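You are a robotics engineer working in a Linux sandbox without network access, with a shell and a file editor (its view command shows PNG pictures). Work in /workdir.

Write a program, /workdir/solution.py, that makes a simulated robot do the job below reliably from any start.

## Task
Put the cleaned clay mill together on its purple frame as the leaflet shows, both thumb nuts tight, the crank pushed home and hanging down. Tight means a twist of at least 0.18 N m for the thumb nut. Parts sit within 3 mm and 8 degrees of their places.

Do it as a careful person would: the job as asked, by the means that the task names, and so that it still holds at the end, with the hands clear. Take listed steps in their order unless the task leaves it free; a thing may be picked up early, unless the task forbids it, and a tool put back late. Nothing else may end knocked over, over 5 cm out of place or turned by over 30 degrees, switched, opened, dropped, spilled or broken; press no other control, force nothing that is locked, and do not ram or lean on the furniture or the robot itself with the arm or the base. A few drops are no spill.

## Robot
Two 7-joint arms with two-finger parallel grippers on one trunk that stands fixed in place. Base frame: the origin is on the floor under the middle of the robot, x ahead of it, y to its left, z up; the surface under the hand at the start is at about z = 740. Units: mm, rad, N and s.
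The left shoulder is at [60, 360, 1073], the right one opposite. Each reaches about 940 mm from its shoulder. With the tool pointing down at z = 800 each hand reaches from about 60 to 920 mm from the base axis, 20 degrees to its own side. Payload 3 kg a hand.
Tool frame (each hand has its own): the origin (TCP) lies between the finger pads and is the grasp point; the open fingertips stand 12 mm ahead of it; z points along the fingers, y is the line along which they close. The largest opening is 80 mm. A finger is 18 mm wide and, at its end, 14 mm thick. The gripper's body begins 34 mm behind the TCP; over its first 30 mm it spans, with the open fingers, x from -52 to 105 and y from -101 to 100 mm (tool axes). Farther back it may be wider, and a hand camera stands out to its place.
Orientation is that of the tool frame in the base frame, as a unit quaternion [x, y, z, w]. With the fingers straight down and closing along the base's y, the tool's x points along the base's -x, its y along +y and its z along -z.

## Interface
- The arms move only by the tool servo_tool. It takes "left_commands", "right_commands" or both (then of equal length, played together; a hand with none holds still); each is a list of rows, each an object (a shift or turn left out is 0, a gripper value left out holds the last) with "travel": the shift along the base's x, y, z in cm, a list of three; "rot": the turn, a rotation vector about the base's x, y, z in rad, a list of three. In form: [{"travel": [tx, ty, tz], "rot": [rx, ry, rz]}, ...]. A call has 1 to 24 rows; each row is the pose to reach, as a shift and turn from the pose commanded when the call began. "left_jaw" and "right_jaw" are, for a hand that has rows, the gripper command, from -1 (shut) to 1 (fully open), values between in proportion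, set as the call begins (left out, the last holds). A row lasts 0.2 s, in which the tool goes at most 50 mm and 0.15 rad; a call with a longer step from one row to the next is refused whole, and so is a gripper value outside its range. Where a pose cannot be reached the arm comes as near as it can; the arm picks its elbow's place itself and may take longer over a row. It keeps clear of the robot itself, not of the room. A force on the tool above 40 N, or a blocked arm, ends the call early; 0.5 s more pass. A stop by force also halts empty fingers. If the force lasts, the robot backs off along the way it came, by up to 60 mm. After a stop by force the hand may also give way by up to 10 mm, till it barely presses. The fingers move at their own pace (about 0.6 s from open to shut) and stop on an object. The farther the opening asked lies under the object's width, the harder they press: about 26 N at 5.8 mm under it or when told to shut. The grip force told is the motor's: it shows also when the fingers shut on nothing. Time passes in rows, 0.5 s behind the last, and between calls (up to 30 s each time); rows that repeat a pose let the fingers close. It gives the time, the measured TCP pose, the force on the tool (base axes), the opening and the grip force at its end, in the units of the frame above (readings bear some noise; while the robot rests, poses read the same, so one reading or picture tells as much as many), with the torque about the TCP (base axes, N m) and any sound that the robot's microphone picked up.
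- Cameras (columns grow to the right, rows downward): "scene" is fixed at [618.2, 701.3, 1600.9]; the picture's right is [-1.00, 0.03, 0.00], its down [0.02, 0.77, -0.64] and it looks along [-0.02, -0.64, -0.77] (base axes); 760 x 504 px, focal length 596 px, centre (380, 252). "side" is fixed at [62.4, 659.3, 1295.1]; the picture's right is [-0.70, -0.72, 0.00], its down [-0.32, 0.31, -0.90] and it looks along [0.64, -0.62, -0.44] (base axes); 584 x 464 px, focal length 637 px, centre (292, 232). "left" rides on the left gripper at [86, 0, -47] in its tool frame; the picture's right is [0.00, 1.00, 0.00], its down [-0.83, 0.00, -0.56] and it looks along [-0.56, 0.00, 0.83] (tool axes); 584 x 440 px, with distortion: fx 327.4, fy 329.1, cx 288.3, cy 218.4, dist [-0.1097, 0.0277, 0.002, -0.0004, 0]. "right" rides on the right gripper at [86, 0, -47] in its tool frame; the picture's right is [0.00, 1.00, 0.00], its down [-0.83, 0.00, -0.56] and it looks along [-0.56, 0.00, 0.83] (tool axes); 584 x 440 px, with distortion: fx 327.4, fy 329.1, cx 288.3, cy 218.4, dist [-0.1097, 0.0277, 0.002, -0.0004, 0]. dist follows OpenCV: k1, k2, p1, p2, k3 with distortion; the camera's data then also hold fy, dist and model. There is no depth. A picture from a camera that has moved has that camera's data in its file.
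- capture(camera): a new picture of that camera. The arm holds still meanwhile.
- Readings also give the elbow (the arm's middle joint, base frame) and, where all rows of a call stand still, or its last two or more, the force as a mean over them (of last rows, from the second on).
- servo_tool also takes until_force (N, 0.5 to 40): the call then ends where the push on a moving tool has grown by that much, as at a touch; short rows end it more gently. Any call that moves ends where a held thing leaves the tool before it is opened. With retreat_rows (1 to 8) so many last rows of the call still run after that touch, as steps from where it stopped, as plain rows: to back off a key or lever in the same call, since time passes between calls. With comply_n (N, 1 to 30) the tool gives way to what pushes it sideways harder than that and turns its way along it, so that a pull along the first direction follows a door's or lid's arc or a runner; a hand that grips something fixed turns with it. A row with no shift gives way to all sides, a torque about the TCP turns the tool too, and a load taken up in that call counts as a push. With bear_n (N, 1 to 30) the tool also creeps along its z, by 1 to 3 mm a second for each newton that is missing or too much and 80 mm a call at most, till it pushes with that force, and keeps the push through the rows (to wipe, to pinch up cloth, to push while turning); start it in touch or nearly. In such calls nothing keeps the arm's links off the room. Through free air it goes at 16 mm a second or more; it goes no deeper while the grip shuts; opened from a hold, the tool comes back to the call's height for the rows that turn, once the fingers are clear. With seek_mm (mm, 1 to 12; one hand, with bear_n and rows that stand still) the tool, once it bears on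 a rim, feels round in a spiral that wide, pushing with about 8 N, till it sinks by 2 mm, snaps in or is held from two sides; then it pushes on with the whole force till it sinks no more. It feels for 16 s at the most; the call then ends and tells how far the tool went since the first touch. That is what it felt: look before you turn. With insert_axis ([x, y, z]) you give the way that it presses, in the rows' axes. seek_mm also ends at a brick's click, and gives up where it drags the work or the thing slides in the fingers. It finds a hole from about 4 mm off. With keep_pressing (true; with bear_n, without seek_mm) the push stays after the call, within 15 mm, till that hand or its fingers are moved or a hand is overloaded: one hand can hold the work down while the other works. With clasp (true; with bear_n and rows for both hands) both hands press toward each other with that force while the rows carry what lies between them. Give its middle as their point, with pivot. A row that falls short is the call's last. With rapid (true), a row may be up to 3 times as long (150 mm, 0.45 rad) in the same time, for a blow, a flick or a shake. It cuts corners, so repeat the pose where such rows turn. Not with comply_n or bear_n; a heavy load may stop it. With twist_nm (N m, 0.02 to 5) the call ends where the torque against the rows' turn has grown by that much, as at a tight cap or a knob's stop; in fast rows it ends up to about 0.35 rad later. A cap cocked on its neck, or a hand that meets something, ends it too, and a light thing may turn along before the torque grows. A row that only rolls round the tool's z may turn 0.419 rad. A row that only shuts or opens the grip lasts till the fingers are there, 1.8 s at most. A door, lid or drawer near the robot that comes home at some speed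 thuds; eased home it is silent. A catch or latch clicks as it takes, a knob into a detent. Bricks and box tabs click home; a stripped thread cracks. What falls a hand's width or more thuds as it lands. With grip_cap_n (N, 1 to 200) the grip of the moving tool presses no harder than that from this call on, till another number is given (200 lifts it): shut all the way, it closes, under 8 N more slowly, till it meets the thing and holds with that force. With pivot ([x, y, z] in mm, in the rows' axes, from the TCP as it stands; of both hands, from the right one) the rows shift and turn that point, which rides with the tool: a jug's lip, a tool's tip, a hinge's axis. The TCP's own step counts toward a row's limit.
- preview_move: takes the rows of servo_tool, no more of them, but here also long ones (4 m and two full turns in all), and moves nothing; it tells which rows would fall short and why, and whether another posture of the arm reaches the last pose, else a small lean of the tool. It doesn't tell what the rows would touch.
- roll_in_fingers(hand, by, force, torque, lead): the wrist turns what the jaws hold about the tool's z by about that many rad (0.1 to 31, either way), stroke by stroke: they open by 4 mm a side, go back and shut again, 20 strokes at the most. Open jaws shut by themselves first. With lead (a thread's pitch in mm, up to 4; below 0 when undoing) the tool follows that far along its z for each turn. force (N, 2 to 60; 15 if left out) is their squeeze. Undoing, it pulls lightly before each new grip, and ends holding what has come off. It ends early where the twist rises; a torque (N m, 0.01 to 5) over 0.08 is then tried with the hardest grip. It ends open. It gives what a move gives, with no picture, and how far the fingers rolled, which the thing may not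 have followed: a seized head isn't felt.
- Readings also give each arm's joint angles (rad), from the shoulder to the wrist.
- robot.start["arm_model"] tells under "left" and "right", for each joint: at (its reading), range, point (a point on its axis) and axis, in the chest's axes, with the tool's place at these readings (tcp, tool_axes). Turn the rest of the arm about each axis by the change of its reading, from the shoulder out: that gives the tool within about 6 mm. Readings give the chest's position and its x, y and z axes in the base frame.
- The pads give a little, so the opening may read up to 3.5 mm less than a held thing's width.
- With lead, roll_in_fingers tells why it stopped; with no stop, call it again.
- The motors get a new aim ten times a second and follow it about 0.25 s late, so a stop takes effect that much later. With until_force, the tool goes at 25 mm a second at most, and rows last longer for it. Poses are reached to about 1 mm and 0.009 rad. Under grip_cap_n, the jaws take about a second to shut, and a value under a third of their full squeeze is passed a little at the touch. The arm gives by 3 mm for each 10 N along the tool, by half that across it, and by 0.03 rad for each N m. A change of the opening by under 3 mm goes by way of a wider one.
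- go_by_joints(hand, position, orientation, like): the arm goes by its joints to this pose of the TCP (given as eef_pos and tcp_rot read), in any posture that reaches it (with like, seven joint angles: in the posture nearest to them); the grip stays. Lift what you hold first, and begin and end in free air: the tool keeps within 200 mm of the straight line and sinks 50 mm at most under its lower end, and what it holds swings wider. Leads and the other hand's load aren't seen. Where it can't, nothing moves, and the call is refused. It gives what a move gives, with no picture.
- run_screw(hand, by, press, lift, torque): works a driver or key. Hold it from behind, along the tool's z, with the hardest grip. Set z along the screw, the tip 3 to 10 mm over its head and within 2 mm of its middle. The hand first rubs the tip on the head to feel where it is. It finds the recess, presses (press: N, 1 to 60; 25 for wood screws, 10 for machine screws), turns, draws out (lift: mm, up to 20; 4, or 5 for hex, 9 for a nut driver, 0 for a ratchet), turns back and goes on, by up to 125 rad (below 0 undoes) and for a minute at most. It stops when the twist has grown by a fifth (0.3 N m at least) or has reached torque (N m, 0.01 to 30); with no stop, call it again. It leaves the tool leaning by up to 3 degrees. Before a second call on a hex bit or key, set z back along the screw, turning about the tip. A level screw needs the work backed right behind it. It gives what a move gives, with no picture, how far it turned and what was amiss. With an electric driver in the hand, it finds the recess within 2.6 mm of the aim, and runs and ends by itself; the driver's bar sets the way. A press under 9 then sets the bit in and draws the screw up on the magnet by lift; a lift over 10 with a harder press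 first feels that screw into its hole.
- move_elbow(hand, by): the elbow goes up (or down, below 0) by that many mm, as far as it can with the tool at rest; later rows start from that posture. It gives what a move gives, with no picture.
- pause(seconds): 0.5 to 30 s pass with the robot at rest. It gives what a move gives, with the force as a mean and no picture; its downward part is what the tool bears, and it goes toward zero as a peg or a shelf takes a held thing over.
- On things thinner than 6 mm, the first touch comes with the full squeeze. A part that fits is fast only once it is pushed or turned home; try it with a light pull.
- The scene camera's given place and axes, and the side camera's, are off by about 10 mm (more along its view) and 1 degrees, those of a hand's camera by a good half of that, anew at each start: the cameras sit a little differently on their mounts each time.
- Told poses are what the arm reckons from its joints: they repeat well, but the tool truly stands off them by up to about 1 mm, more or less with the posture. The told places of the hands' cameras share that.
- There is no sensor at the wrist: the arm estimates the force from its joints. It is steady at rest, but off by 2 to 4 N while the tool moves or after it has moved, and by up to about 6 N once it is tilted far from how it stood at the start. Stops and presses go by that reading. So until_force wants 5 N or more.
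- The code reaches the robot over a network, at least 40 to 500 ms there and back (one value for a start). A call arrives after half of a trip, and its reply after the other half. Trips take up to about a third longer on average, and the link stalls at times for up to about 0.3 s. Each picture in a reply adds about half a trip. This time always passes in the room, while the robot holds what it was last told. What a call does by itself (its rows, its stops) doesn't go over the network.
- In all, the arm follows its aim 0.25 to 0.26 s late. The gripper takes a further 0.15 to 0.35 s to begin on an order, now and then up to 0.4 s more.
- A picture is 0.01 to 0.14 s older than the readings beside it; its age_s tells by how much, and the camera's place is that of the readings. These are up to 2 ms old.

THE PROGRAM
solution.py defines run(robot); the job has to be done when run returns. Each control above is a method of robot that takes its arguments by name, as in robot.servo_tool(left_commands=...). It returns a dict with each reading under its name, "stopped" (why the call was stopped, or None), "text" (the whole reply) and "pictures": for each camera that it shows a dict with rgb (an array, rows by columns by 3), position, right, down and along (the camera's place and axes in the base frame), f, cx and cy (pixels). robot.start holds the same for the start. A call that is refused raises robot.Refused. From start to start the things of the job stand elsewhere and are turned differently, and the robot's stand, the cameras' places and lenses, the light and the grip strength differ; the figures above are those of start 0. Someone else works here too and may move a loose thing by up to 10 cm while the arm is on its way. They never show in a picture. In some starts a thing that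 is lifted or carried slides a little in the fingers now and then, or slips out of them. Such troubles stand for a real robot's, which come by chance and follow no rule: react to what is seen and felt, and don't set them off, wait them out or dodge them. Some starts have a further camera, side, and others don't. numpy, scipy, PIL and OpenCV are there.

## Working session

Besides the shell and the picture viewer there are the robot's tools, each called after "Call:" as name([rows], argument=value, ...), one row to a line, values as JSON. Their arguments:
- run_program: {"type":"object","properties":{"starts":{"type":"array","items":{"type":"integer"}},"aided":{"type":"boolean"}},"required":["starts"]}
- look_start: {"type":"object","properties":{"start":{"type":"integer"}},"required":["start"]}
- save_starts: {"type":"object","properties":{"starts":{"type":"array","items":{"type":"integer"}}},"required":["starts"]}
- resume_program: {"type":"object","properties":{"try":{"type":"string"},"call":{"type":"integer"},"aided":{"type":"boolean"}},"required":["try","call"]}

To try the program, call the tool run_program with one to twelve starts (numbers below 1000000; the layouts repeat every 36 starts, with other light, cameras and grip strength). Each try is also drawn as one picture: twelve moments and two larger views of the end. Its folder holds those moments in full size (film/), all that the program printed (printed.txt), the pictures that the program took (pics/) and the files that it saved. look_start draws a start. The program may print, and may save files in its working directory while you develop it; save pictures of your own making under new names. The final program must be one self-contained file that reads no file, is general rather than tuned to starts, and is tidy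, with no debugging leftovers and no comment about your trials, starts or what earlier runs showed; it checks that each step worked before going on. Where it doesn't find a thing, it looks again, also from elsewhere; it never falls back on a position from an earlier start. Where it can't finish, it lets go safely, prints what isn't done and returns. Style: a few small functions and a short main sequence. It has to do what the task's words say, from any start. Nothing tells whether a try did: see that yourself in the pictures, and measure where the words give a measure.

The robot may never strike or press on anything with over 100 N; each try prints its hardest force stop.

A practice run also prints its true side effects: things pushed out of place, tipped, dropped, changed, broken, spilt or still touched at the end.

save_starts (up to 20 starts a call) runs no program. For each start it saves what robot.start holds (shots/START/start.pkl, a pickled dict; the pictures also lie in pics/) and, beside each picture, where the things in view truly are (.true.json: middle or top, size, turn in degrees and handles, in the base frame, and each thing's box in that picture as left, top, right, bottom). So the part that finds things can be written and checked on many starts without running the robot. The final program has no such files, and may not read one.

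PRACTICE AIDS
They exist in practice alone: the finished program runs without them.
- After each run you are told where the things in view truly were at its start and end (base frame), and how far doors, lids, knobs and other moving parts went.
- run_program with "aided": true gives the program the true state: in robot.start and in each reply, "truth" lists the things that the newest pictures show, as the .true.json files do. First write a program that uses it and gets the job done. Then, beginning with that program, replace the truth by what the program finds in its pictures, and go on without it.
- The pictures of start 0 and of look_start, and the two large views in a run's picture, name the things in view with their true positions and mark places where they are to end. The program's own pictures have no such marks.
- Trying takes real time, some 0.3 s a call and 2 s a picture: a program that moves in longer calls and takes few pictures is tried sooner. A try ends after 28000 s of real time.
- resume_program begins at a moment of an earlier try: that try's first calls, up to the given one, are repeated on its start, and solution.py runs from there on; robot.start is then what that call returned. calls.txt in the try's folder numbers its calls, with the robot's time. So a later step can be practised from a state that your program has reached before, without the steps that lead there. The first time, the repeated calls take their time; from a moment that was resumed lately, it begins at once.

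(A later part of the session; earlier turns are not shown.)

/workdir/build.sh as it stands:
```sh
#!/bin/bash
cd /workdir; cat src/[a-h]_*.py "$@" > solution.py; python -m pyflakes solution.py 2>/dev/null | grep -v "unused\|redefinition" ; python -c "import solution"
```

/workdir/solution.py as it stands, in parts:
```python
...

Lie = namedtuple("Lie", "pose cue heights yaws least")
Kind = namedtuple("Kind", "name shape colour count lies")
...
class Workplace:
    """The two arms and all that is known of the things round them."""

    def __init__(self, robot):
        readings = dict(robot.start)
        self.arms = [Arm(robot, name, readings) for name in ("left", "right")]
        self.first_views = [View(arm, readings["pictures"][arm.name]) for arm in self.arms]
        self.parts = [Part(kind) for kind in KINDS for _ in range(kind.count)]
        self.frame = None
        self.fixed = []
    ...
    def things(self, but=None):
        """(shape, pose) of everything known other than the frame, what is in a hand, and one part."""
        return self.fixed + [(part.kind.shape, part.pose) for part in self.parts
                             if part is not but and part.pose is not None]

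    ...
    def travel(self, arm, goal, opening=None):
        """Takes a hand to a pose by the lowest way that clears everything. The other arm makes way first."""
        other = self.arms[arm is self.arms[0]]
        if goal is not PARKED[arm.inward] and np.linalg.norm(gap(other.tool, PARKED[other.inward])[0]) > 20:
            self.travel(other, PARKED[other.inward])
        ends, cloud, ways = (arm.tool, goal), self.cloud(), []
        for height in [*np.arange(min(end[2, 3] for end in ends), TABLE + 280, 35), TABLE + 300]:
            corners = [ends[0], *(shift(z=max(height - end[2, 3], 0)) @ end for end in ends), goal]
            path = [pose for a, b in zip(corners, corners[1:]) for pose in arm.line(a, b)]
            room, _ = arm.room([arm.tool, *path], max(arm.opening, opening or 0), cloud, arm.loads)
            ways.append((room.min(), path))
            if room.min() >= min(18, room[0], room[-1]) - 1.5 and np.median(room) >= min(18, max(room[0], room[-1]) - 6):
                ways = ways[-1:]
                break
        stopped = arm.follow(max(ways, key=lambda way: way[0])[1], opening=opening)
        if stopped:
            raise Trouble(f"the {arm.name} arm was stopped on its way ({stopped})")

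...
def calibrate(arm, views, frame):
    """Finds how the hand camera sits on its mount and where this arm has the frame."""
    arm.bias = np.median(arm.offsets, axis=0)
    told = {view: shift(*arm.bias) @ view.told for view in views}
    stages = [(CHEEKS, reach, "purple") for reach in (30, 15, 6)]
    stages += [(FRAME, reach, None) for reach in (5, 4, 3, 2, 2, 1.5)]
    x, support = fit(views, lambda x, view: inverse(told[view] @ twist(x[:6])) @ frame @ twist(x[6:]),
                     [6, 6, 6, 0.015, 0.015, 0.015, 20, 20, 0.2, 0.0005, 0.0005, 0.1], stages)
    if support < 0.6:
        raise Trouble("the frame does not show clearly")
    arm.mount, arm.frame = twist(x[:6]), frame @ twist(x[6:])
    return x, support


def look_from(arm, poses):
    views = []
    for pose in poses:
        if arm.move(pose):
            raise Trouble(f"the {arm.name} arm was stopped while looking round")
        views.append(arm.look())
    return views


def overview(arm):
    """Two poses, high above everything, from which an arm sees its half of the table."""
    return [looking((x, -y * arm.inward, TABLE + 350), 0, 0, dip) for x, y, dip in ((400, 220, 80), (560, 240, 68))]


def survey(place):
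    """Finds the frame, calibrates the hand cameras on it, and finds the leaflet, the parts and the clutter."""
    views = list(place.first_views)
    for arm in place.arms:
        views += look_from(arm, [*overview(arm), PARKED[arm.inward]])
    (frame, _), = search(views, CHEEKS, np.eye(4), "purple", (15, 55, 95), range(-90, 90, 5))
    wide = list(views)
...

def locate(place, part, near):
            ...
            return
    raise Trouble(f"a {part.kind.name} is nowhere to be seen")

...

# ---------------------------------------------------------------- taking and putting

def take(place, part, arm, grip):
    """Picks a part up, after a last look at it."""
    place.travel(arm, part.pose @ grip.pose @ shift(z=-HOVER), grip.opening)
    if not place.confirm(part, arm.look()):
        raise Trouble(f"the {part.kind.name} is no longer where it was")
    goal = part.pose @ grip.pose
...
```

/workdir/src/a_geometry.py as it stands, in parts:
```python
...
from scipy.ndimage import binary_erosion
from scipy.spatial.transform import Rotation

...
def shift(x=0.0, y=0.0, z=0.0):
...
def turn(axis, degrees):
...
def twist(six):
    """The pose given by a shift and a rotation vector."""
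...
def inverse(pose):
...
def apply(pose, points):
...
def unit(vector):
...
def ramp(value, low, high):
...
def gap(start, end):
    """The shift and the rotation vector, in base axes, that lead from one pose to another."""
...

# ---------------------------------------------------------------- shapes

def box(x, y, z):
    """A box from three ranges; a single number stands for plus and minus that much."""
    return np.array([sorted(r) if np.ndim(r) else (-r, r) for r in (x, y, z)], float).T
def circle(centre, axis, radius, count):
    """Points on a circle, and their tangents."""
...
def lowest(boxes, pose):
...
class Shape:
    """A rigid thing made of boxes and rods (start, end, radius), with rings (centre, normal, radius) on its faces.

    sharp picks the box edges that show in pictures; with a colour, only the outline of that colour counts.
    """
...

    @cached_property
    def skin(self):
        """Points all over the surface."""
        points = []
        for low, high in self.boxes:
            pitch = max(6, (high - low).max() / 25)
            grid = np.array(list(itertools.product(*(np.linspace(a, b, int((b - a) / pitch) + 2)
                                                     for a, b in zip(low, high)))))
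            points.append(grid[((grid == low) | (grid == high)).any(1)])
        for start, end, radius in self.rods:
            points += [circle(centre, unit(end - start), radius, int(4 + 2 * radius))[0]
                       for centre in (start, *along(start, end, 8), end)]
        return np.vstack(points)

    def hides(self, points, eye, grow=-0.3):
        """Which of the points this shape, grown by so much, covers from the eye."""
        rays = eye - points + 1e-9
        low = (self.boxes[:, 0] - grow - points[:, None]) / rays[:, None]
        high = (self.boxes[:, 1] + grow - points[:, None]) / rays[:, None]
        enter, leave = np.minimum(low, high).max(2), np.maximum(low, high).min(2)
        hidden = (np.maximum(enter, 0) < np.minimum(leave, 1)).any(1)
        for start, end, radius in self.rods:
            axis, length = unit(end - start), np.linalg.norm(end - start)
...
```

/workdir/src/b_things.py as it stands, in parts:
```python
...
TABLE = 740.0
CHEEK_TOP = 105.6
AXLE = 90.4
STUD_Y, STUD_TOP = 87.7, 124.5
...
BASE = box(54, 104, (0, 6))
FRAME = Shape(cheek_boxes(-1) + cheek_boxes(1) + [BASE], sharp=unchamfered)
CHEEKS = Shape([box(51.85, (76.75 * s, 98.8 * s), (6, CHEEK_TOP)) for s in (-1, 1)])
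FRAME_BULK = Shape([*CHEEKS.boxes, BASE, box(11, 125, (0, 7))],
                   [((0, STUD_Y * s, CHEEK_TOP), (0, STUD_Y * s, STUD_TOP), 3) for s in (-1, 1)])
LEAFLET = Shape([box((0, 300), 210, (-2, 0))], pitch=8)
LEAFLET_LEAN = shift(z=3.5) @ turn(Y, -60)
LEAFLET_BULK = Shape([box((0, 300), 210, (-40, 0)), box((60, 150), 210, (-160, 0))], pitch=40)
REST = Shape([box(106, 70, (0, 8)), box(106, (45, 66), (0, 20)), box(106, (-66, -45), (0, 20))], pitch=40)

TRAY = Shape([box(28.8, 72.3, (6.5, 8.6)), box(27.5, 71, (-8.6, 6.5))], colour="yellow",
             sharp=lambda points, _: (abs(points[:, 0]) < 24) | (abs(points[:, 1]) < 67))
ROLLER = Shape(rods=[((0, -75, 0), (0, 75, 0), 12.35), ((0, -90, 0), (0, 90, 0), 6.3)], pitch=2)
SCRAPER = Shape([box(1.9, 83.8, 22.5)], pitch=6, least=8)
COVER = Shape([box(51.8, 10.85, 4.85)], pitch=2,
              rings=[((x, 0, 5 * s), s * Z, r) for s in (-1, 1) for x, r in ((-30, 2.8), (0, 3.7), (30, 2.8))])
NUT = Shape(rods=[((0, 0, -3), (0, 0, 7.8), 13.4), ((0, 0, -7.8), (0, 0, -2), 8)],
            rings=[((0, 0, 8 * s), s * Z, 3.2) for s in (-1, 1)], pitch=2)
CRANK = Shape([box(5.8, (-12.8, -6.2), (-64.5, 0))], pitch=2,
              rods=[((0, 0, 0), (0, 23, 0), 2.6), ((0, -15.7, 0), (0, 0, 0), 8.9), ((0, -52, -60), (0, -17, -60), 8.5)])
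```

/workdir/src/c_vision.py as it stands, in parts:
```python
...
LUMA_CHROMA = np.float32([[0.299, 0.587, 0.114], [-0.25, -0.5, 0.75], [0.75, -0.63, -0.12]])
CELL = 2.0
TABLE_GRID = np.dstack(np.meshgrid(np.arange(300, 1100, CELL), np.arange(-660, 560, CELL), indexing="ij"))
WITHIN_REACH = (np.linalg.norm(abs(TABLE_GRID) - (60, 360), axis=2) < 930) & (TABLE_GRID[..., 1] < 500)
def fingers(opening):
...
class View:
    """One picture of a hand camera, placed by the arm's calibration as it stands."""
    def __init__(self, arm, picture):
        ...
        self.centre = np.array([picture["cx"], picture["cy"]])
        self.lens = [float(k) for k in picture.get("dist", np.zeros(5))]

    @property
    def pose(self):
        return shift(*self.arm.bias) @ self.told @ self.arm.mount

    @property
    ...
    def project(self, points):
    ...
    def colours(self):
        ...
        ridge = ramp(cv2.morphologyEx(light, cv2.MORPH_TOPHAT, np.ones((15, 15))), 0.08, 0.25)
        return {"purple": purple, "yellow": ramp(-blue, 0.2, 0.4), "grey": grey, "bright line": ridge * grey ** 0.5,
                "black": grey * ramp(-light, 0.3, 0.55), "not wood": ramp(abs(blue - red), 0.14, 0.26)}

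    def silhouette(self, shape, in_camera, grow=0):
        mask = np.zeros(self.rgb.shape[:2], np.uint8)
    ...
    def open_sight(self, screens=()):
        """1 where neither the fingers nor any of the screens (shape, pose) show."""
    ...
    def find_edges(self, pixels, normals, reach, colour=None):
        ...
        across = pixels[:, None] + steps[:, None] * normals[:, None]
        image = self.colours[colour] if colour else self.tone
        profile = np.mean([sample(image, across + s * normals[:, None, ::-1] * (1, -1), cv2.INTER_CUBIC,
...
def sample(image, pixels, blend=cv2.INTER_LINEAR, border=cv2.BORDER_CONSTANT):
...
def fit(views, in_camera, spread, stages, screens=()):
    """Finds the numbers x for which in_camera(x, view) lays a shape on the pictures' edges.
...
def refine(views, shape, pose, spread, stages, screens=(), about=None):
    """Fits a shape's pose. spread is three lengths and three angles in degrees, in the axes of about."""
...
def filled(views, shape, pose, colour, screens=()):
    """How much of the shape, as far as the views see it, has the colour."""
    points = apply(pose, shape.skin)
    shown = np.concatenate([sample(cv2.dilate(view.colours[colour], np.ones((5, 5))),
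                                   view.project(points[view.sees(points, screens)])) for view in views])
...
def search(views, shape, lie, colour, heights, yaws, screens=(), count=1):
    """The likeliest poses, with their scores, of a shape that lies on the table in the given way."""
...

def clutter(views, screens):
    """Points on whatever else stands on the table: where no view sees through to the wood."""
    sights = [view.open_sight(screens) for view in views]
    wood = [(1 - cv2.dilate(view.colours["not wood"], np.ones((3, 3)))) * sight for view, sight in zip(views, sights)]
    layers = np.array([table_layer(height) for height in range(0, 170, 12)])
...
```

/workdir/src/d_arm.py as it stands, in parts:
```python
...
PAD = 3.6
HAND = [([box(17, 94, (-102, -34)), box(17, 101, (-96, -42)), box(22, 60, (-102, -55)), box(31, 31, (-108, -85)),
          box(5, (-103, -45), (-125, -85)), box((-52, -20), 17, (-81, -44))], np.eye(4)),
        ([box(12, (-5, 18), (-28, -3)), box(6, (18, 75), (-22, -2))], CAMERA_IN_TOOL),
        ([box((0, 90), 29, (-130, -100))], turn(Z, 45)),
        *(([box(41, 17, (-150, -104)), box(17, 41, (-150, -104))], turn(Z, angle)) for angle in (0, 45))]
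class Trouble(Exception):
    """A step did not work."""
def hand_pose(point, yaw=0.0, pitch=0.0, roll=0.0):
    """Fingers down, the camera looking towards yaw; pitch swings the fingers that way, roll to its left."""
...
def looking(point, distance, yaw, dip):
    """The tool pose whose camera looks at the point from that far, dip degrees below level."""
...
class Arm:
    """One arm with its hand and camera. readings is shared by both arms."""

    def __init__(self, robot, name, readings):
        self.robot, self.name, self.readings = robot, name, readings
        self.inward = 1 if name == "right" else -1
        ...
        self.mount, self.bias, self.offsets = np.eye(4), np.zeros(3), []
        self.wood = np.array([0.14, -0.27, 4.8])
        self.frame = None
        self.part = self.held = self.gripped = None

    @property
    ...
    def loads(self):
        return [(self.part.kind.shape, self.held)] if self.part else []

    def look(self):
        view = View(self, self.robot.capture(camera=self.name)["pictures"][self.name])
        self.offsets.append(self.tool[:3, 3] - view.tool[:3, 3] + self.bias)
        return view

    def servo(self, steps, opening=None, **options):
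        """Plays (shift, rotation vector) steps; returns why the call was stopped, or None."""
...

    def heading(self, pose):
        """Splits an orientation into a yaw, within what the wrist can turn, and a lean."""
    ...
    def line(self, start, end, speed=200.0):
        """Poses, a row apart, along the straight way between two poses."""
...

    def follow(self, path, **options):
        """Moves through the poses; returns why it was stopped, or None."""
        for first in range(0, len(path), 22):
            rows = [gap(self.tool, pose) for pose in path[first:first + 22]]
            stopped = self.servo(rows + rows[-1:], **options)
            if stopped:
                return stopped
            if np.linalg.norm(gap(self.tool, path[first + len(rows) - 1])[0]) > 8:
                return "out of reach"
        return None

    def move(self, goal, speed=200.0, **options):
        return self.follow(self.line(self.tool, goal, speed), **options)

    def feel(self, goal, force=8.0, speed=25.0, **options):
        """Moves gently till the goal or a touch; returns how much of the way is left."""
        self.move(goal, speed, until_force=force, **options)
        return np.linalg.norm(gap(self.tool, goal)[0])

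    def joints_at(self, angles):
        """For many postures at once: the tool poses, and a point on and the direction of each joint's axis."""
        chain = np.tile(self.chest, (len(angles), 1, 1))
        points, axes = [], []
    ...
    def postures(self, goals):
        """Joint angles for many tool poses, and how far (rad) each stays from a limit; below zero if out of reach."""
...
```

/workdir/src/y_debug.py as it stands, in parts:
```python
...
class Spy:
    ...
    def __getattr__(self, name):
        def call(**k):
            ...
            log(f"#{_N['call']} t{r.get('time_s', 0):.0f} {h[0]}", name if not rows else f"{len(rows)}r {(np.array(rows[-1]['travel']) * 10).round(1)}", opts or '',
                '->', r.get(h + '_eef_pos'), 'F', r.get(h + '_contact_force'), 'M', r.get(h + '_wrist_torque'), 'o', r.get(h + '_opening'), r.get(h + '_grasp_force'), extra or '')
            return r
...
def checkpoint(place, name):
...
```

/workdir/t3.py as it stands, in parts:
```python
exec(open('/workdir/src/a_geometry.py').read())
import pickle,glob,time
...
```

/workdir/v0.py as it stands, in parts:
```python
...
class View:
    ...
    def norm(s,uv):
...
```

```bash
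cd /workdir && cp -r src tmp/src_012 && python - <<'E'
p='src/a_geometry.py'; s=open(p).read()
s=s.replace('''

# ---------------------------------------------------------------- shapes
''','''

def between(start, end, share):
    travel, rot = gap(start, end)
    return twist([*(start[:3, 3] + share * travel), *(share * rot)]) @ shift(*-start[:3, 3]) @ start


def pivoted(pose, change, axes):
    """A pose after a change that is given in other axes."""
    return axes @ change @ inverse(axes) @ pose


# ---------------------------------------------------------------- shapes
''')
s=s.replace('''    def hides(self''','''    def apart(self, one, other):
        """How far the shape's corners are from each other, at the most, in two poses."""
        corners = np.vstack(self.solids)
        return np.linalg.norm(apply(one, corners) - apply(other, corners), axis=1).max()

    def hides(self''')
open(p,'w').write(s)

p='src/b_things.py'; s=open(p).read()
s=s.replace("box(28.8, 72.3, (6.5, 8.6)), box(27.5, 71, (-8.6, 6.5))","box(28.3, 71.9, (6.5, 8.6)), box(27.2, 70.8, (-8.6, 6.5))")
open(p,'w').write(s)

p='src/c_vision.py'; s=open(p).read()
s=s.replace('''        self.lens = [float(k) for k in picture.get("dist", np.zeros(5))]
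''','''        self.lens = [float(k) for k in picture.get("dist", np.zeros(5))]
        self.correction = np.eye(4)
''')
s=s.replace("return shift(*self.arm.bias) @ self.told @","return self.correction @ shift(*self.arm.bias) @ self.told @")
a=s.index("    @cached_property\n    def colours"); b=s.index("    def silhouette")
s=s[:a]+'''    @cached_property
    def colours(self):
        """How much (0 to 255) each pixel looks like each material, with the table's wood as the white balance."""
        logs = np.log(cv2.GaussianBlur(self.rgb.astype(np.float32), (0, 0), 0.9) + 8)
        tints = np.dstack([logs[..., 0] - logs[..., 1], logs[..., 2] - logs[..., 1], logs.mean(2)])
        some, wood = tints[::4, ::4].reshape(-1, 3), WOOD
        for spread in (0.14, 0.08):
            like = some[(abs(some[:, :2] - wood[:2]) < spread).all(1)]
            wood = np.median(like, axis=0) if len(like) > 0.1 * len(some) else wood
        red, blue, light = np.moveaxis(tints - np.float32(wood), 2, 0)
        purple = ramp(blue + 1.7 * red, 0.12, 0.28) * ramp(blue, 0.18, 0.3)
        green = ramp(-red, 0.22, 0.28)
        grey = ramp(blue - red, 0.1, 0.24) * (1 - purple) * (1 - green)
        ridge = ramp(cv2.morphologyEx(light, cv2.MORPH_TOPHAT, np.ones((15, 15))), 0.08, 0.25)
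        shares = {"purple": purple, "yellow": ramp(-blue, 0.2, 0.4), "grey": grey, "bright line": ridge * grey ** 0.5,
                  "black": grey * ramp(-light, 0.3, 0.55), "not wood": ramp(abs(blue - red), 0.14, 0.26)}
        return {colour: np.uint8(share * 255) for colour, share in shares.items()}

    def shows(self, colour):
        return self.colours[colour] / np.float32(255)

'''+s[b:]
s=s.replace("image = self.colours[colour] if","image = self.shows(colour) if").replace("view.colours[colour]","view.shows(colour)").replace('view.colours["not wood"]','view.shows("not wood")')
s=s.replace("CELL = 2.0\n","WOOD = np.array([0.14, -0.27, 4.8])\nCELL = 2.0\n")
s=s.replace('''def clutter(views''','''def rummage(views, shape, colour, near, screens, alike):
    """The likeliest poses of a shape that lies anyhow, anywhere round a point: those that the colour fills in all views.

    It may be hidden behind the screens, and the colour says nothing where the things that are alike show.
    """
    random, images = np.random.default_rng(0), []
    for view in views:
        patches = cv2.morphologyEx(view.shows(colour) * view.open_sight(alike), cv2.MORPH_TOPHAT, np.ones((91, 91)))
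        images.append(cv2.GaussianBlur(np.maximum(patches - 0.4, -0.4 * view.open_sight(screens)), (0, 0), 1.5))

    def evidence(points):
        shown = np.mean([sample(image, view.project(points)) for view, image in zip(views, images)], axis=0)
        return np.where(points[..., 2] > TABLE - 1, shown, -0.4)

    def score(sixes):
        turned = Rotation.from_rotvec(sixes[:, 3:]).as_matrix() @ skin.T
        return evidence(turned.swapaxes(1, 2) + sixes[:, None, :3]).mean(1)

    skin = random.permutation(shape.skin)[:80]
    spots = random.uniform((-260, -260, 0), (260, 260, 150), (400, 500, 3)) + (*near[:2], TABLE)
    spots = spots.reshape(-1, 3)[evidence(spots).argsort(axis=None)[-500:]].repeat(6, axis=0)
    sixes = np.c_[spots, Rotation.random(len(spots), random_state=0).as_rotvec()]
    for count, step in ((1000, 8), (400, 4), (150, 2), (60, 0.7)):
        sixes = sixes[np.argsort(-score(sixes))[:count]]
        scores = score(sixes)
        for _ in range(40):
            tried = sixes + random.normal(0, step, sixes.shape) * (1, 1, 1, 0.03, 0.03, 0.03) * random.random(sixes.shape)
            better = np.maximum(score(tried), scores)
            sixes, scores = np.where((better > scores)[:, None], tried, sixes), better
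    return [twist(six) for six in sixes[np.argsort(-scores)[:12]]]


def clutter(views''')
open(p,'w').write(s)

p='src/d_arm.py'; s=open(p).read()
s=s.replace('''        self.wood = np.array([0.14, -0.27, 4.8])
        self.frame = None
        self.part = self.held = self.gripped = None
''','''        self.aim = self.tool
        self.frame = None
        self.part = self.grip = self.held = None
''')
a=s.index("    def servo("); b=s.index("    def heading")
s=s[:a]+'''    def servo(self, poses, opening=None, **options):
        """Plays one call's worth of poses; returns why it ended early, or None."""
        options[self.name + "_commands"] = [{"travel": (travel / 10).tolist(), "rot": rot.tolist()}
                                            for travel, rot in (gap(self.aim, pose) for pose in poses)]
        if opening is not None:
            options[self.name + "_jaw"] = float(np.clip(opening / 40 - 1, -1, 1))
        reply = self.robot.servo_tool(**options)
        self.readings.update(reply)
        short = "out of reach" in reply["text"] or self.distance(poses[-1]) > 9
        stopped = reply["stopped"] or ("out of reach" if short else None)
        self.aim = self.tool if stopped else poses[-1]
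        return stopped

    def roll(self, **options):
        """Turns what the fingers hold, stroke by stroke; returns why that ended, or None."""
        self.readings.update(self.robot.roll_in_fingers(hand=self.name, **options))
        self.aim = self.tool
        return self.readings["stopped"]

    def set_jaws(self, opening, **options):
        self.servo([self.aim] * 5, opening, **options)

    def distance(self, pose):
        return np.linalg.norm(pose[:3, 3] - self.tool[:3, 3])

'''+s[b:]
a=s.index("    def follow("); b=s.index("    def joints_at")
s=s[:a]+'''    def follow(self, path, **options):
        """Moves through the poses; returns why it was stopped, or None."""
        for first in range(0, len(path), 23):
            poses = path[first:first + 23]
            stopped = self.servo(poses + poses[-1:], **options)
            if stopped:
                return stopped
        return None

    def move(self, *goals, speed=200.0, opening=None):
        """Moves straight from goal to goal through free air, where the readings also correct the aim."""
        path = [pose for start, end in zip((self.aim, *goals), goals) for pose in self.line(start, end, speed)]
        stopped = self.follow(path, opening=opening)
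        self.aim = between(self.aim, self.tool, 0.25 if self.distance(self.aim) < 2.5 else 1)
        return stopped

    def feel(self, goal, force=8.0, speed=25.0):
        """Moves gently till the goal or a touch; returns how much of the way is left."""
        self.follow(self.line(self.aim, goal, speed), until_force=force)
        return self.distance(goal)

'''+s[b:]
s=s.replace('''    @property
    def force(self):
        return np.array(self.readings[self.name + "_contact_force"])
''','''    @property
    def empty(self):
        return self.opening < 1.2
''')
s=s.replace('''        return [(self.part.kind.shape, self.held)] if self.part else []
''','''        return [(self.part.kind.shape, self.held)] if self.part else []

    def skin(self, tool):
        """Points on the hand and wrist at a tool pose."""
        wrist = Shape(fingers(self.opening), [(-150 * Z, -250 * Z, 52)])
        return apply(tool, np.vstack([wrist.skin] + [apply(pose, Shape(boxes, pitch=99).skin) for boxes, pose in HAND]))
''')
s=s.replace('''    """One arm with its hand and camera. readings is shared by both arms."""''','''    """One arm with its hand and camera. readings is shared by both arms.

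    aim is the pose last commanded, frame the mill's pose as this arm has it, held the pose of the part in the tool's axes.
    """''')
open(p,'w').write(s)
E
cat > src/e_workplace.py <<'E'


# ---------------------------------------------------------------- what is where

# A lie is a way of resting; it is searched for by a colour cue at some heights, and has to score the least.
Lie = namedtuple("Lie", "pose cue heights yaws least")
Kind = namedtuple("Kind", "name shape colour count symmetries lies")
FLIPS = [np.eye(4), turn(X, 180), turn(Y, 180), turn(Z, 180)]
HALF_TURN, FULL_TURN = range(-90, 90, 3), range(0, 360, 6)
KINDS = (
    Kind("tray", TRAY, "yellow", 1, FLIPS[:1],
         [Lie(shift(z=9) @ flip, "yellow", (9,), HALF_TURN, 0.5) for flip in FLIPS[:2]]),
    Kind("cover", COVER, "purple", 2, FLIPS,
         [Lie(shift(z=5), "purple", (6,), HALF_TURN, 0.5), Lie(shift(z=11) @ turn(X, 90), "purple", (16,), HALF_TURN, 0.5)]),
    Kind("roller", ROLLER, "grey", 2, [turn(Y, angle) for angle in range(0, 360, 2)],
         [Lie(shift(z=height), "grey", (height + 4,), HALF_TURN, 0.55) for height in (22.3, 12.4)]),
    Kind("crank", CRANK, "grey", 1, FLIPS[:1],
         [Lie(shift(z=8.8) @ turn(Y, angle), "grey", (10,), FULL_TURN, 0.55) for angle in (90, -90)]),
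    Kind("scraper", SCRAPER, "grey", 2, FLIPS,
         [Lie(shift(z=30.5), "bright line", (53,), range(-90, 90, 2), 0.45),
          Lie(shift(z=2) @ turn(Y, -90), "grey", (4,), HALF_TURN, 0.55)]),
    Kind("nut", NUT, "black", 2, [turn(Z, angle) for angle in range(0, 360, 2)],
         [*(Lie(shift(z=8) @ flip, "black", (10,), [0], 0.5) for flip in FLIPS[:2]),
          Lie(shift(z=13.3) @ turn(Y, -90), "black", (14,), range(0, 360, 20), 0.5)]))
PARKED = {side: hand_pose((400, -470 * side, 1050), 40 * side) for side in (-1, 1)}
FINE = [(reach, None) for reach in (8, 5, 3, 2)]
COARSE = [(14, None), *FINE]


class Part:
    """pose is None while the part is in a hand or lost; seen is where it last was."""

    def __init__(self, kind):
        self.kind, self.pose, self.seated = kind, None, False
        self.seen = np.array([650, 0, TABLE])

    def lose(self, near, why):
        self.pose, self.seen = None, near[:3, 3]
        return Trouble(f"the {self.kind.name} {why}")


class Workplace:
    """The two arms and all that is known of the things round them."""

    def __init__(self, robot):
        readings = dict(robot.start)
        self.arms = [Arm(robot, name, readings) for name in ("left", "right")]
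        self.first_views = [View(arm, readings["pictures"][arm.name]) for arm in self.arms]
        self.parts = [Part(kind) for kind in KINDS for _ in range(kind.count)]
        self.frame = None
        self.fixed = []
        self.clutter = np.zeros((0, 3))

    def other(self, arm):
        return self.arms[arm is self.arms[0]]

    def loose(self, *names):
        return [part for part in self.parts if part.kind.name in names and not part.seated]

    def things(self, but=None):
        """(shape, pose) of everything known other than the frame, what is in a hand, and one part."""
        return self.fixed + [(part.kind.shape, part.pose) for part in self.parts
                             if part is not but and part.pose is not None]

    def screens(self, but=None):
        return [(FRAME, self.frame)] + [(shape, pose) for shape, pose in self.things(but) if shape is not REST]

    def cloud(self, but=None):
        return np.vstack([self.clutter] + [apply(pose, shape.skin)
                                           for shape, pose in [(FRAME_BULK, self.frame), *self.things(but)]])

    def travel(self, arm, goal, opening=None):
        """Takes a hand to a pose by the lowest way that clears everything. The other arm makes way first."""
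        if goal is not PARKED[arm.inward]:
            self.park(self.other(arm))
        ends, cloud, ways = (arm.aim, goal), self.cloud(), []
        for height in [*np.arange(min(end[2, 3] for end in ends), TABLE + 280, 35), TABLE + 300]:
            corners = [ends[0], *(shift(z=max(height - end[2, 3], 0)) @ end for end in ends), goal]
            path = [pose for a, b in zip(corners, corners[1:]) for pose in arm.line(a, b, 150)]
            room, _ = arm.room([arm.aim, *path], max(arm.opening, opening or 0), cloud, arm.loads)
            ways.append((room.min(), corners[1:]))
            if room.min() >= min(18, room[0], room[-1]) - 1.5 and np.median(room) >= min(18, max(room[0], room[-1]) - 6):
                ways = ways[-1:]
                break
        stopped = arm.move(*max(ways, key=lambda way: way[0])[1], speed=130 if arm.part else 200, opening=opening)
        if stopped:
            raise Trouble(f"the {arm.name} arm was stopped on its way: {stopped}")

    def park(self, arm):
        if arm.distance(PARKED[arm.inward]) > 20:
            self.travel(arm, PARKED[arm.inward])

    def find(self, part, views, anyhow=False):
        """Looks for a part in some views: in its lies and, if need be, anyhow round where it was last seen."""
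        kind, screens, found = part.kind, self.screens(part), []
        for lie in kind.lies if anyhow else kind.lies[:1]:
            for pose, score in search(views, kind.shape, lie.pose, lie.cue, lie.heights, lie.yaws, screens, 3):
                if score > lie.least:
                    pose, support = refine(views, kind.shape, pose, (5, 5, 0.05, 0.01, 0.01, 4), FINE[1:], screens)
                    found.append((support + (0.08 if lie is kind.lies[0] else 0.05), pose))
        if anyhow:
            alike = [(shape, pose) for shape, pose in [(PLATE, self.frame), (CHEEKS, self.frame), *screens]
                     if shape in LOOKALIKES[kind.colour]]
            for pose in rummage(views, kind.shape, kind.colour, part.seen, screens, alike):
                found.append(refine(views, kind.shape, pose, (5, 5, 5, 8, 8, 8), FINE, screens)[::-1])
        rating, pose = max(((support * filled(views, kind.shape, pose, kind.colour, screens), pose)
                            for support, pose in found), key=lambda one: one[0], default=(0, None))
        if rating > 0.3:
            part.pose = max((pose @ same for same in kind.symmetries), key=lambda one: one[2, :3] @ (0.2, 0.1, 1))
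        return rating

    def confirm(self, part, view, spread=(3, 3, 0.05, 0.01, 0.01, 2)):
        """Corrects a loose part's pose by a close view, and makes sure that it is still there."""
        shape, colour, screens = part.kind.shape, part.kind.colour, self.screens(part)
        part.pose, support = refine([view], shape, part.pose, spread, COARSE, screens)
        if support < 0.3 or filled([view], shape, part.pose, colour, screens) < 0.6:
            raise part.lose(part.pose, "is no longer where it was")

    def look_at_mill(self, arm):
        """A view, corrected so that the frame is exactly where it shows."""
        view = arm.look()
        screens = self.things() + [(shape, one.tool @ pose) for one in self.arms for shape, pose in one.loads]
        shown, _ = refine([view], FRAME, arm.frame, (0.5, 0.5, 0.2, 0.03, 0.03, 0.3), FINE[1:], screens,
                          about=arm.frame @ shift(z=CHEEK_TOP))
        view.correction = self.frame @ inverse(shown)
        return view


def calibrate(arm, views, frame):
    """Finds how the hand camera sits on its mount and where this arm has the frame."""
    arm.bias = np.median(arm.offsets, axis=0)
    told = {view: shift(*arm.bias) @ view.told for view in views}
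    stages = [(CHEEKS, reach, "purple") for reach in (30, 15, 6)]
    stages += [(FRAME, reach, None) for reach in (5, 4, 3, 2, 2, 1.5)]
    x, support = fit(views, lambda x, view: inverse(told[view] @ twist(x[:6])) @ frame @ twist(x[6:]),
                     [6, 6, 6, 0.015, 0.015, 0.015, 20, 20, 0.2, 0.0005, 0.0005, 0.1], stages)
    if support < 0.45:
        raise Trouble("the frame does not show clearly")
    arm.mount, arm.frame = twist(x[:6]), frame @ twist(x[6:])
    return x, support


def look_from(arm, poses):
    views = []
    for pose in poses:
        if arm.move(pose):
            raise Trouble(f"the {arm.name} arm was stopped while looking round")
        views.append(arm.look())
    return views


def overview(arm):
    """Two poses, high above everything, from which an arm sees its half of the table."""
    return [looking((x, -y * arm.inward, TABLE + 350), 0, 0, dip) for x, y, dip in ((400, 220, 80), (560, 240, 68))]


def survey(place):
    """Finds the frame, calibrates the hand cameras on it, and finds the leaflet, the parts and the clutter."""
    views = list(place.first_views)
    for arm in place.arms:
        views += look_from(arm, [*overview(arm), PARKED[arm.inward]])
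    (frame, _), = search(views, CHEEKS, np.eye(4), "purple", (15, 55, 95), range(-90, 90, 5))
    wide = list(views)
    for arm in place.arms:
        close = look_from(arm, [looking(apply(frame, 85 * Z), distance, yaw * arm.inward, dip)
                                for yaw, dip, distance in ((10, 55, 225), (90, 50, 245), (160, 80, 230))])
        calibrate(arm, close, frame)
        views += close + look_from(arm, [looking((760, -330 * arm.inward, TABLE + 330), 0, 90 * arm.inward, 88),
                                         PARKED[arm.inward]])
    place.frame = place.arms[1].frame
    (leaflet, _), = search(wide, LEAFLET, LEAFLET_LEAN, "not wood", (0,), range(-20, 21, 4), place.screens())
    leaflet, _ = refine(wide, LEAFLET, leaflet, (30, 30, 1, 0.01, 0.1, 6), [(20, "not wood"), *FINE], place.screens())
    place.fixed.append((LEAFLET_BULK, leaflet))
    for part in place.parts:
        place.find(part, views)
    drying = [part.pose for part in place.loose("roller", "scraper") if part.pose is not None]
    if drying:
        along_rest = drying[-1][:3, 1]
        yaw = np.degrees(np.arctan2(-along_rest[0], along_rest[1]))
        place.fixed.append((REST, shift(*np.mean(drying, axis=0)[:2, 3], TABLE) @ turn(Z, yaw)))
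    place.clutter = clutter(views, [(FRAME_BULK, place.frame), *place.things()])


def look_round(place, point):
    """Views of a place on the table from several sides, taken high above it by the nearer arm."""
    arm, views = place.arms[int(point[1] < 0)], []
    for yaw in (-45, 15, 80, 145):
        stands = [looking((*point[:2], TABLE + 30), 300 / np.sin(np.radians(dip)), yaw * arm.inward, dip)
                  for dip in (58, 48, 70, 82)]
        room, spare = arm.room(stands, 80, place.cloud())
        for i in np.flatnonzero((room > 20) & (spare > 0.15))[:1]:
            place.travel(arm, stands[i], 80)
            views.append(arm.look())
    return views


def locate(place, part):
    """Looks for a lost part: round where it was last seen, then all over the table."""
    views = look_round(place, part.seen)
    if len(views) > 1:
        place.find(part, views, anyhow=True)
    if part.pose is not None:
        return
    for arm, index in itertools.product(place.arms, (0, 1)):
        place.travel(arm, overview(arm)[index], 80)
        views.append(arm.look())
    place.find(part, views, anyhow=True)
    if part.pose is None:
        raise part.lose(place.frame, "is nowhere to be seen")
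E
cat > src/f_grips.py <<'E'


# ---------------------------------------------------------------- choosing grips

HOVER = 55.0
IMPOSSIBLE = 50.0


class Grip:
    """A tool pose on a part, with the pads at a point or slid ahead of it.

    Fingers that come down askew turn the part as they shut: pose is the grip before that, hold after.
    A leaning hand dips no deeper than an upright one, unless it has to hold a round part by its middle.
    """

    def __init__(self, point, width, yaw, numbers, limits, axes=np.eye(4), centred=False):
        self.remake = lambda change: Grip(point, width, yaw, np.clip(numbers + change, *limits), limits, axes, centred)
        pitch, roll, slide, skew = numbers
        sin, cos = (wave(np.radians(np.abs([pitch, roll, skew]))) for wave in (np.sin, np.cos))
        self.width, self.opening = width, (width + 11 + 18 * sin[2]) / cos[2]
        lift = 0 if centred else 9 * sin[0] + (self.opening / 2 + 14.5) * sin[1] - 8.4 * (1 - cos[0] * cos[1])
        pads = apply(shift(*point) @ turn(Z, yaw), (slide, 0, lift))
        self.pose, self.hold = (axes @ hand_pose(pads, yaw + more, pitch, roll) @ shift(z=-PAD) for more in (skew, 0))
        self.cost = np.abs(numbers) @ (1 / 40, 1 / 30, 1 / 60, 1 / 20)


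def grips(point, width, yaws, pitches=(0,), rolls=(0,), slides=(0,), skews=(0,), **manner):
    table = np.array(list(itertools.product(pitches, rolls, slides, skews)))
    return [Grip(point, width, yaw, row, (table.min(0), table.max(0)), **manner) for yaw in yaws for row in table]


# fitting: grips to put a part in with. fetching: grips that only move it. laid: how to set it down for a fitting grip.
# turns: its ways of sitting, with their costs. It goes in against the way out, from entry to release (mm off its seat).
Method = namedtuple("Method", "fitting fetching laid turns out entry release")
ALONG, ACROSS, ANY_WAY = (90, -90), (0, 180), range(0, 360, 30)
LEANS = (0, 7, -7, 15, -15, -25, -35, -48)
EITHER_END = [(turn(Z, yaw), 0) for yaw in ACROSS]
X_UP, X_DOWN, Y_UP, Z_DOWN = turn(Y, 90), turn(Y, -90), turn(X, -90), turn(Y, 180)
CRANK_SIDES = ((-1, X_DOWN), (1, X_UP))
METHODS = {
    "tray": Method(
        grips((0, 0, 8), 58, ALONG, (-26,), slides=(-16,)),
        grips((0, 0, 3), 58, ALONG, LEANS, slides=(0, -55, 55)) + grips((0, 0, 8), 58, ALONG, (-26,), slides=(-12, -20))
        + [grip for end in (-71, 71) for grip in grips((0, end, 2), 2.5, ACROSS, LEANS, (0, -15, 15), (0, -13, 13))]
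        + grips((0, 0, 6), 58, ALONG, LEANS, slides=(-45, 45), axes=Z_DOWN),
        [shift(z=9)], EITHER_END, Z, 40, 0),
    "roller": Method(
        grips((0, 0, 0), 25, ALONG, rolls=(0, -5, 5, -10, 10, -15, 15), slides=(-4,), centred=True),
        grips((0, 0, 0), 25, ALONG, (0, -15), (0, -15, 15, -35, 35), (0, -15, 15, -30, 30), centred=True),
        [shift(z=12.4)], [(turn(Y, roll) @ end, abs(roll) / 80) for roll in range(-65, 66, 5) for end, _ in EITHER_END],
        Z, 24, 0.5),
    "scraper": Method(
        grips((0, 0, 14), 4, ALONG, (0, -15, -30), slides=(0, -15, 15)),
        grips((0, 0, 7.4), 45, ALONG, (0, -15, -30), slides=(-60, -45, 45, 60), axes=X_UP)
        + grips((0, 0, 17), 4, ALONG, (0, -20, 20), slides=(-60, -45, 45, 60)),
        [], EITHER_END, Z, 48, 13),
    "cover": Method(
        grips((0, 0, 5.2), 22, ACROSS, LEANS[:7], slides=(0, -20, 20)),
        grips((0, 0, 5.2), 22, ACROSS, LEANS, (0, -5, 5), (0, -48, 48), (0, -20, 20, -45, 45))
        + grips((0, 0, 2), 10, ACROSS, LEANS, slides=(-40, 40), axes=Y_UP),
        [shift(z=5)], EITHER_END, Z, 22, 0),
    "nut": Method(
        grips((0, 0, 3), 27, ANY_WAY),
        grips((0, 0, 2.5), 27, range(0, 360, 15), LEANS, (0, -8, 8)) + grips((0, 0, 2.5), 27, ANY_WAY, LEANS, axes=Z_DOWN)
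        + grips((-2.5, 0, 0), 27, ACROSS, (0, -30, -62), axes=X_UP, centred=True),
        [shift(z=8)], [(turn(Z, yaw), 0) for yaw in ANY_WAY], Z, 13, 5.5),
    "crank": Method(
        [grip for side, axes in CRANK_SIDES for grip in grips((60 * side, -41, 1.5), 17, (90,), (20,), axes=axes)],
        [grip for side, axes in CRANK_SIDES for grip in grips((60 * side, -34, 1.5), 17, ALONG, LEANS, axes=axes)
         + grips((30 * side, -9.5, 3), 6.5, ACROSS, LEANS, axes=axes)],
        [shift(z=8.8) @ inverse(axes) for _, axes in CRANK_SIDES], [(axes, 0) for _, axes in CRANK_SIDES], -Y, 27, 0)}


def strain(arm, tools, openings, cloud, ways_out=()):
    """How tight a fit each tool pose and the ways out of it are for the arm."""
    total = np.array([1e4 * (tool[2, 2] > 0.3) for tool in tools])
    openings = np.broadcast_to(openings, len(tools))
    for way_out in (lambda tool: tool, *ways_out):
        left = np.flatnonzero(total < IMPOSSIBLE + 20)
        if len(left):
            room, spare = arm.room([way_out(tools[i]) for i in left], openings[left], cloud)
            tight = 3 * np.exp(-room / 4) + 3 * np.exp(-spare / 0.2) + IMPOSSIBLE * ((room < 0.2) | (spare < 0.01))
            total[left] = np.maximum(total[left], tight)
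    return total


def cost_to_pick(arm, options, pose, cloud):
    ways_out = [lambda tool: tool @ shift(z=-20), lambda tool: tool @ shift(z=-HOVER), lambda tool: shift(z=30) @ tool]
    tools, openings, costs = zip(*((pose @ grip.pose, grip.opening, grip.cost) for grip in options))
    return strain(arm, tools, openings, cloud, ways_out) + costs


def best_grip(arm, options, pose, cloud):
    """The cheapest grip and its cost; where all are tight, small changes of the best ones are tried too."""
    options, costs, random = list(options), cost_to_pick(arm, options, pose, cloud), np.random.default_rng(0)
    for scale in (3, 3, 2, 2, 1, 1, 0.5):
        if 2.5 < costs.min() < 2000:
            options += [options[i].remake(scale * random.normal(0, (2, 1, 4, 3))) for i in np.repeat(costs.argsort()[:10], 6)]
            costs = np.r_[costs, cost_to_pick(arm, options[len(costs):], pose, cloud)]
    return options[costs.argmin()], costs.min()


def best_turn(arm, hold, opening, method, seat, cloud):
    """The easiest of the ways in which a part, held like that, may sit in its seat, and its cost."""
    tools = [arm.frame @ shift(*method.release * method.out) @ seat @ turned @ hold for turned, _ in method.turns]
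    way_out = shift(*arm.frame[:3, :3] @ method.out * (method.entry - method.release))
    costs = strain(arm, tools, opening, cloud, [lambda tool: way_out @ tool]) + [cost for _, cost in method.turns]
    return seat @ method.turns[costs.argmin()][0], costs.min()


def plan_fitting(place, parts, seat):
    """The part, arm and grip that fill a seat most easily, or None if no part can go straight in."""
    method, plans = METHODS[parts[0].kind.name], []
    for part, arm in itertools.product(parts, place.arms):
        costs, cloud = cost_to_pick(arm, method.fitting, part.pose, place.cloud()), place.cloud(part)
        order = [(costs[i], method.fitting[i]) for i in costs.argsort() if costs[i] < IMPOSSIBLE]
        totals = ((cost + best_turn(arm, grip.hold, grip.width + 4, method, seat, cloud)[1], part, arm, grip)
                  for cost, grip in order)
        plans += itertools.islice((plan for plan in totals if plan[0] < IMPOSSIBLE), 4)
    return min(plans, key=lambda plan: plan[0])[1:] if plans else None


def plan_fetching(place, parts):
    """The part, arm and grip with which one of the parts is most easily picked up at all."""
    method = METHODS[parts[0].kind.name]
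    *plan, cost = min(((part, arm, *best_grip(arm, method.fetching + method.fitting, part.pose, place.cloud()))
                       for part, arm in itertools.product(parts, place.arms)), key=lambda plan: plan[3])
    if cost > IMPOSSIBLE:
        raise plan[0].lose(plan[0].pose, "lies where no hand can get at it")
    return plan
E
cat > src/g_handling.py <<'E'


# ---------------------------------------------------------------- taking and putting

def close_on(arm, part, grip):
    """Goes in from the hovering pose and shuts the fingers on a part."""
    goal = part.pose @ grip.pose
    arm.move(goal @ shift(z=10 - HOVER))
    if arm.feel(goal) < 2.5:
        if lowest(fingers(grip.opening), goal) < TABLE + 1.3:
            arm.feel(shift(z=-3) @ goal, speed=8)
            arm.follow([shift(z=0.7) @ arm.tool])
        arm.set_jaws(0)
    if arm.empty or abs(arm.opening - grip.width) > 5:
        arm.set_jaws(grip.opening)
        arm.move(goal @ shift(z=-HOVER), speed=80)
        raise part.lose(part.pose, "was not between the fingers")
    arm.part, arm.grip, arm.held, part.pose = part, grip, inverse(grip.hold), None


def take(place, part, arm, grip):
    """Picks a part up, after a last look at it."""
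    place.travel(arm, part.pose @ grip.pose @ shift(z=-HOVER), grip.opening)
    place.confirm(part, arm.look())
    close_on(arm, part, grip)
    arm.move(shift(z=30) @ arm.aim, speed=40)
    see_load(place, arm, [arm.look()])


def see_load(place, arm, views):
    """Finds how the held part sits in the fingers, where it may have sunk or turned. The first view is the arm's own."""
    kind, tool, screens = arm.part.kind, views[0].tool, place.screens()
    if arm.empty:
        raise Trouble(f"the {kind.name} slipped out of the fingers")
    pads, give = tool @ shift(z=PAD), GIVE.get(kind.name, (1, 0.6, 2, 0.3, 0.3, 0.5))
    start = tool @ arm.held
    fits = [refine(views, kind.shape, tool @ inverse(arm.grip.hold), give, COARSE, screens, pads)]
    swivel = start[:3, 1] @ tool[:3, :3] if kind.name == "crank" else Y
    for sunk, angle in itertools.product((0, 6), (0, -8, 8, -20, 20)):
        guess = shift(z=-sunk) @ pivoted(start, turn(swivel, angle), pads)
        pose, support = refine(views, kind.shape, guess, (2, 0.6, 4, *(0.4 + 5 * abs(swivel))), COARSE, screens, pads)
        fits.append((pose, support - 0.17))
    arm.held = inverse(tool) @ max(fits, key=lambda one: one[1])[0]


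def let_go(arm, pose, play=7):
    """Opens the hand on a part that now has that pose, and draws back."""
    arm.set_jaws(max(arm.opening, arm.grip.width + play))
    arm.part.pose, arm.part = pose, None
    clear = arm.aim @ shift(z=-8)
    arm.move(clear, shift(z=45) @ clear, speed=60)


def free_spot(place, arm, lies):
    """A pose on the open table, in one of the lies and in reach of both hands, for the part that an arm holds."""
    cloud = place.cloud()
    needed = np.where(cloud[:, 2] > TABLE + 30, 130, np.linalg.norm(arm.part.kind.shape.skin, axis=1).max() + 30)
    spots = np.array(list(itertools.product(range(410, 640, 20), range(-240, 241, 20))))
    space = np.array([(np.linalg.norm(cloud[:, :2] - spot, axis=1) - needed).min() for spot in spots])
    spots = spots[np.argsort(np.linalg.norm(spots - (540, -80 * arm.inward), axis=1) / 10 - np.minimum(space, 10))[:3]]
    poses = [shift(*spot, TABLE) @ turn(Z, yaw) @ lie for spot in spots for yaw in ANY_WAY for lie in lies]
    tools = [pose @ inverse(arm.held) for pose in poses]
    turning = np.array([abs(arm.heading(tool)[0] - arm.heading(arm.aim)[0]) for tool in tools])
    costs = strain(arm, tools, arm.grip.opening, cloud) + turning / 200
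    return poses[costs.argmin()] if costs.min(initial=IMPOSSIBLE) < IMPOSSIBLE else None


def set_down(place, arm, spot):
    place.travel(arm, shift(z=35) @ spot @ inverse(arm.held))
    arm.feel(spot @ inverse(arm.held), speed=18)
    let_go(arm, spot, 10)


def plan_handover(place, giver):
    """A pose in the air for the held part, and a fitting grip with which the other hand can take it there."""
    taker, options = place.other(giver), METHODS[giver.part.kind.name].fitting
    hand = cKDTree(giver.skin(inverse(giver.held)))
    grip = max(options, key=lambda grip: min(hand.query(taker.skin(grip.pose))[0].min(), 40) - 12 * grip.cost)
    poses = [twist([470, 0, TABLE + 260, *rot]) for rot in Rotation.random(1500, random_state=0).as_rotvec()]
    costs = np.zeros(len(poses))
    for arm, hold in ((giver, inverse(giver.held)), (taker, grip.pose)):
        tools = np.array([pose @ hold for pose in poses])
        costs += 3 * np.exp(-arm.postures(tools)[1] / 0.3) - 2 * tools[:, :3, 2] @ unit(np.array([0.3, arm.inward, -0.8]))
    return poses[costs.argmin()], grip


def hand_over(place, giver):
    """Passes the held part to the other hand, which takes it from another side."""
    taker, part = place.other(giver), giver.part
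    taker.set_jaws(METHODS[part.kind.name].fitting[0].opening)
    meeting, grip = plan_handover(place, giver)
    place.travel(giver, shift(*meeting[:3, 3] - giver.aim[:3, 3]) @ giver.aim)
    hover = meeting @ grip.pose @ shift(z=-HOVER)
    if giver.move(meeting @ inverse(giver.held), speed=100) or taker.move(hover @ shift(z=-70), hover) or giver.empty:
        raise Trouble(f"the hands could not meet to pass the {part.kind.name}")
    part.pose = giver.tool @ giver.held
    place.confirm(part, taker.look(), (3, 3, 3, 2, 2, 2))
    close_on(taker, part, grip)
    giver.set_jaws(giver.grip.opening)
    giver.part = None
    giver.move(giver.aim @ shift(z=-30), shift(y=-120 * giver.inward) @ giver.aim @ shift(z=-50), speed=100)
    see_load(place, taker, [taker.look()])


def get_hold(place, name, seat):
    """Gets a loose part into a hand in such a way that it can go into a seat. Returns the arm and how it will sit."""
    method = METHODS[name]
    for _ in range(6):
        arm = next((arm for arm in place.arms if arm.part), None)
        if arm is None:
            parts = found(place, name)
            take(place, *(plan_fitting(place, parts, seat) or plan_fetching(place, parts)))
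            continue
        sitting, cost = best_turn(arm, inverse(arm.held), arm.grip.width + 2, method, seat, place.cloud())
        if arm.grip in method.fitting and cost < IMPOSSIBLE + 5:
            return arm, sitting
        spot = free_spot(place, arm, method.laid)
        if spot is None:
            hand_over(place, arm)
        else:
            set_down(place, arm, spot)
    raise Trouble(f"the {name} could not be taken in a fitting way")


def found(place, name):
    """The loose parts of a kind, after looking for those that are lost."""
    for part in place.loose(name):
        if part.pose is None:
            locate(place, part)
    return place.loose(name)
E
cat > src/h_steps.py <<'E'


# ---------------------------------------------------------------- the steps of the leaflet

STEPS = [("tray", shift(z=15)),
         *(("roller", shift(x, 0, AXLE)) for x in (13.5, -13.5)),
         *(("scraper", shift(x, 0, 82.8)) for x in (41.85, -41.85)),
         *(("cover", shift(0, y, 110.6)) for y in (STUD_Y, -STUD_Y)),
         *(("nut", shift(0, y, 123.6)) for y in (STUD_Y, -STUD_Y)),
         ("crank", shift(-13.5, -98.8, AXLE))]
TIGHT = 0.18


def line_up(place, arm, target):
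    """Brings the held part to a pose in the frame's axes, judging both by the same pictures.

    A hand sees its own scraper only edge on, so the other hand watches that from the front.
    """
    place.travel(arm, arm.frame @ shift(*14 * METHODS[arm.part.kind.name].out) @ target @ inverse(arm.held))
    watchers = [arm]
    if arm.part.kind.name == "scraper":
        watchers.append(place.other(arm))
        if watchers[1].move(looking(apply(place.frame, 125 * Z), 310, 15 * watchers[1].inward, 20), opening=80):
            raise Trouble("the other hand could not come to watch")
    for _ in range(4):
        views = [place.look_at_mill(watcher) for watcher in watchers]
        see_load(place, arm, views)
        goal = arm.tool @ inverse(views[0].tool) @ place.frame @ target @ inverse(arm.held)
        settled = arm.part.kind.shape.apart(goal @ arm.held, arm.aim @ arm.held) < 0.8
        arm.follow(arm.line(arm.aim, goal, 30))
        if settled:
            break
    return watchers


def insert(place, arm, sitting):
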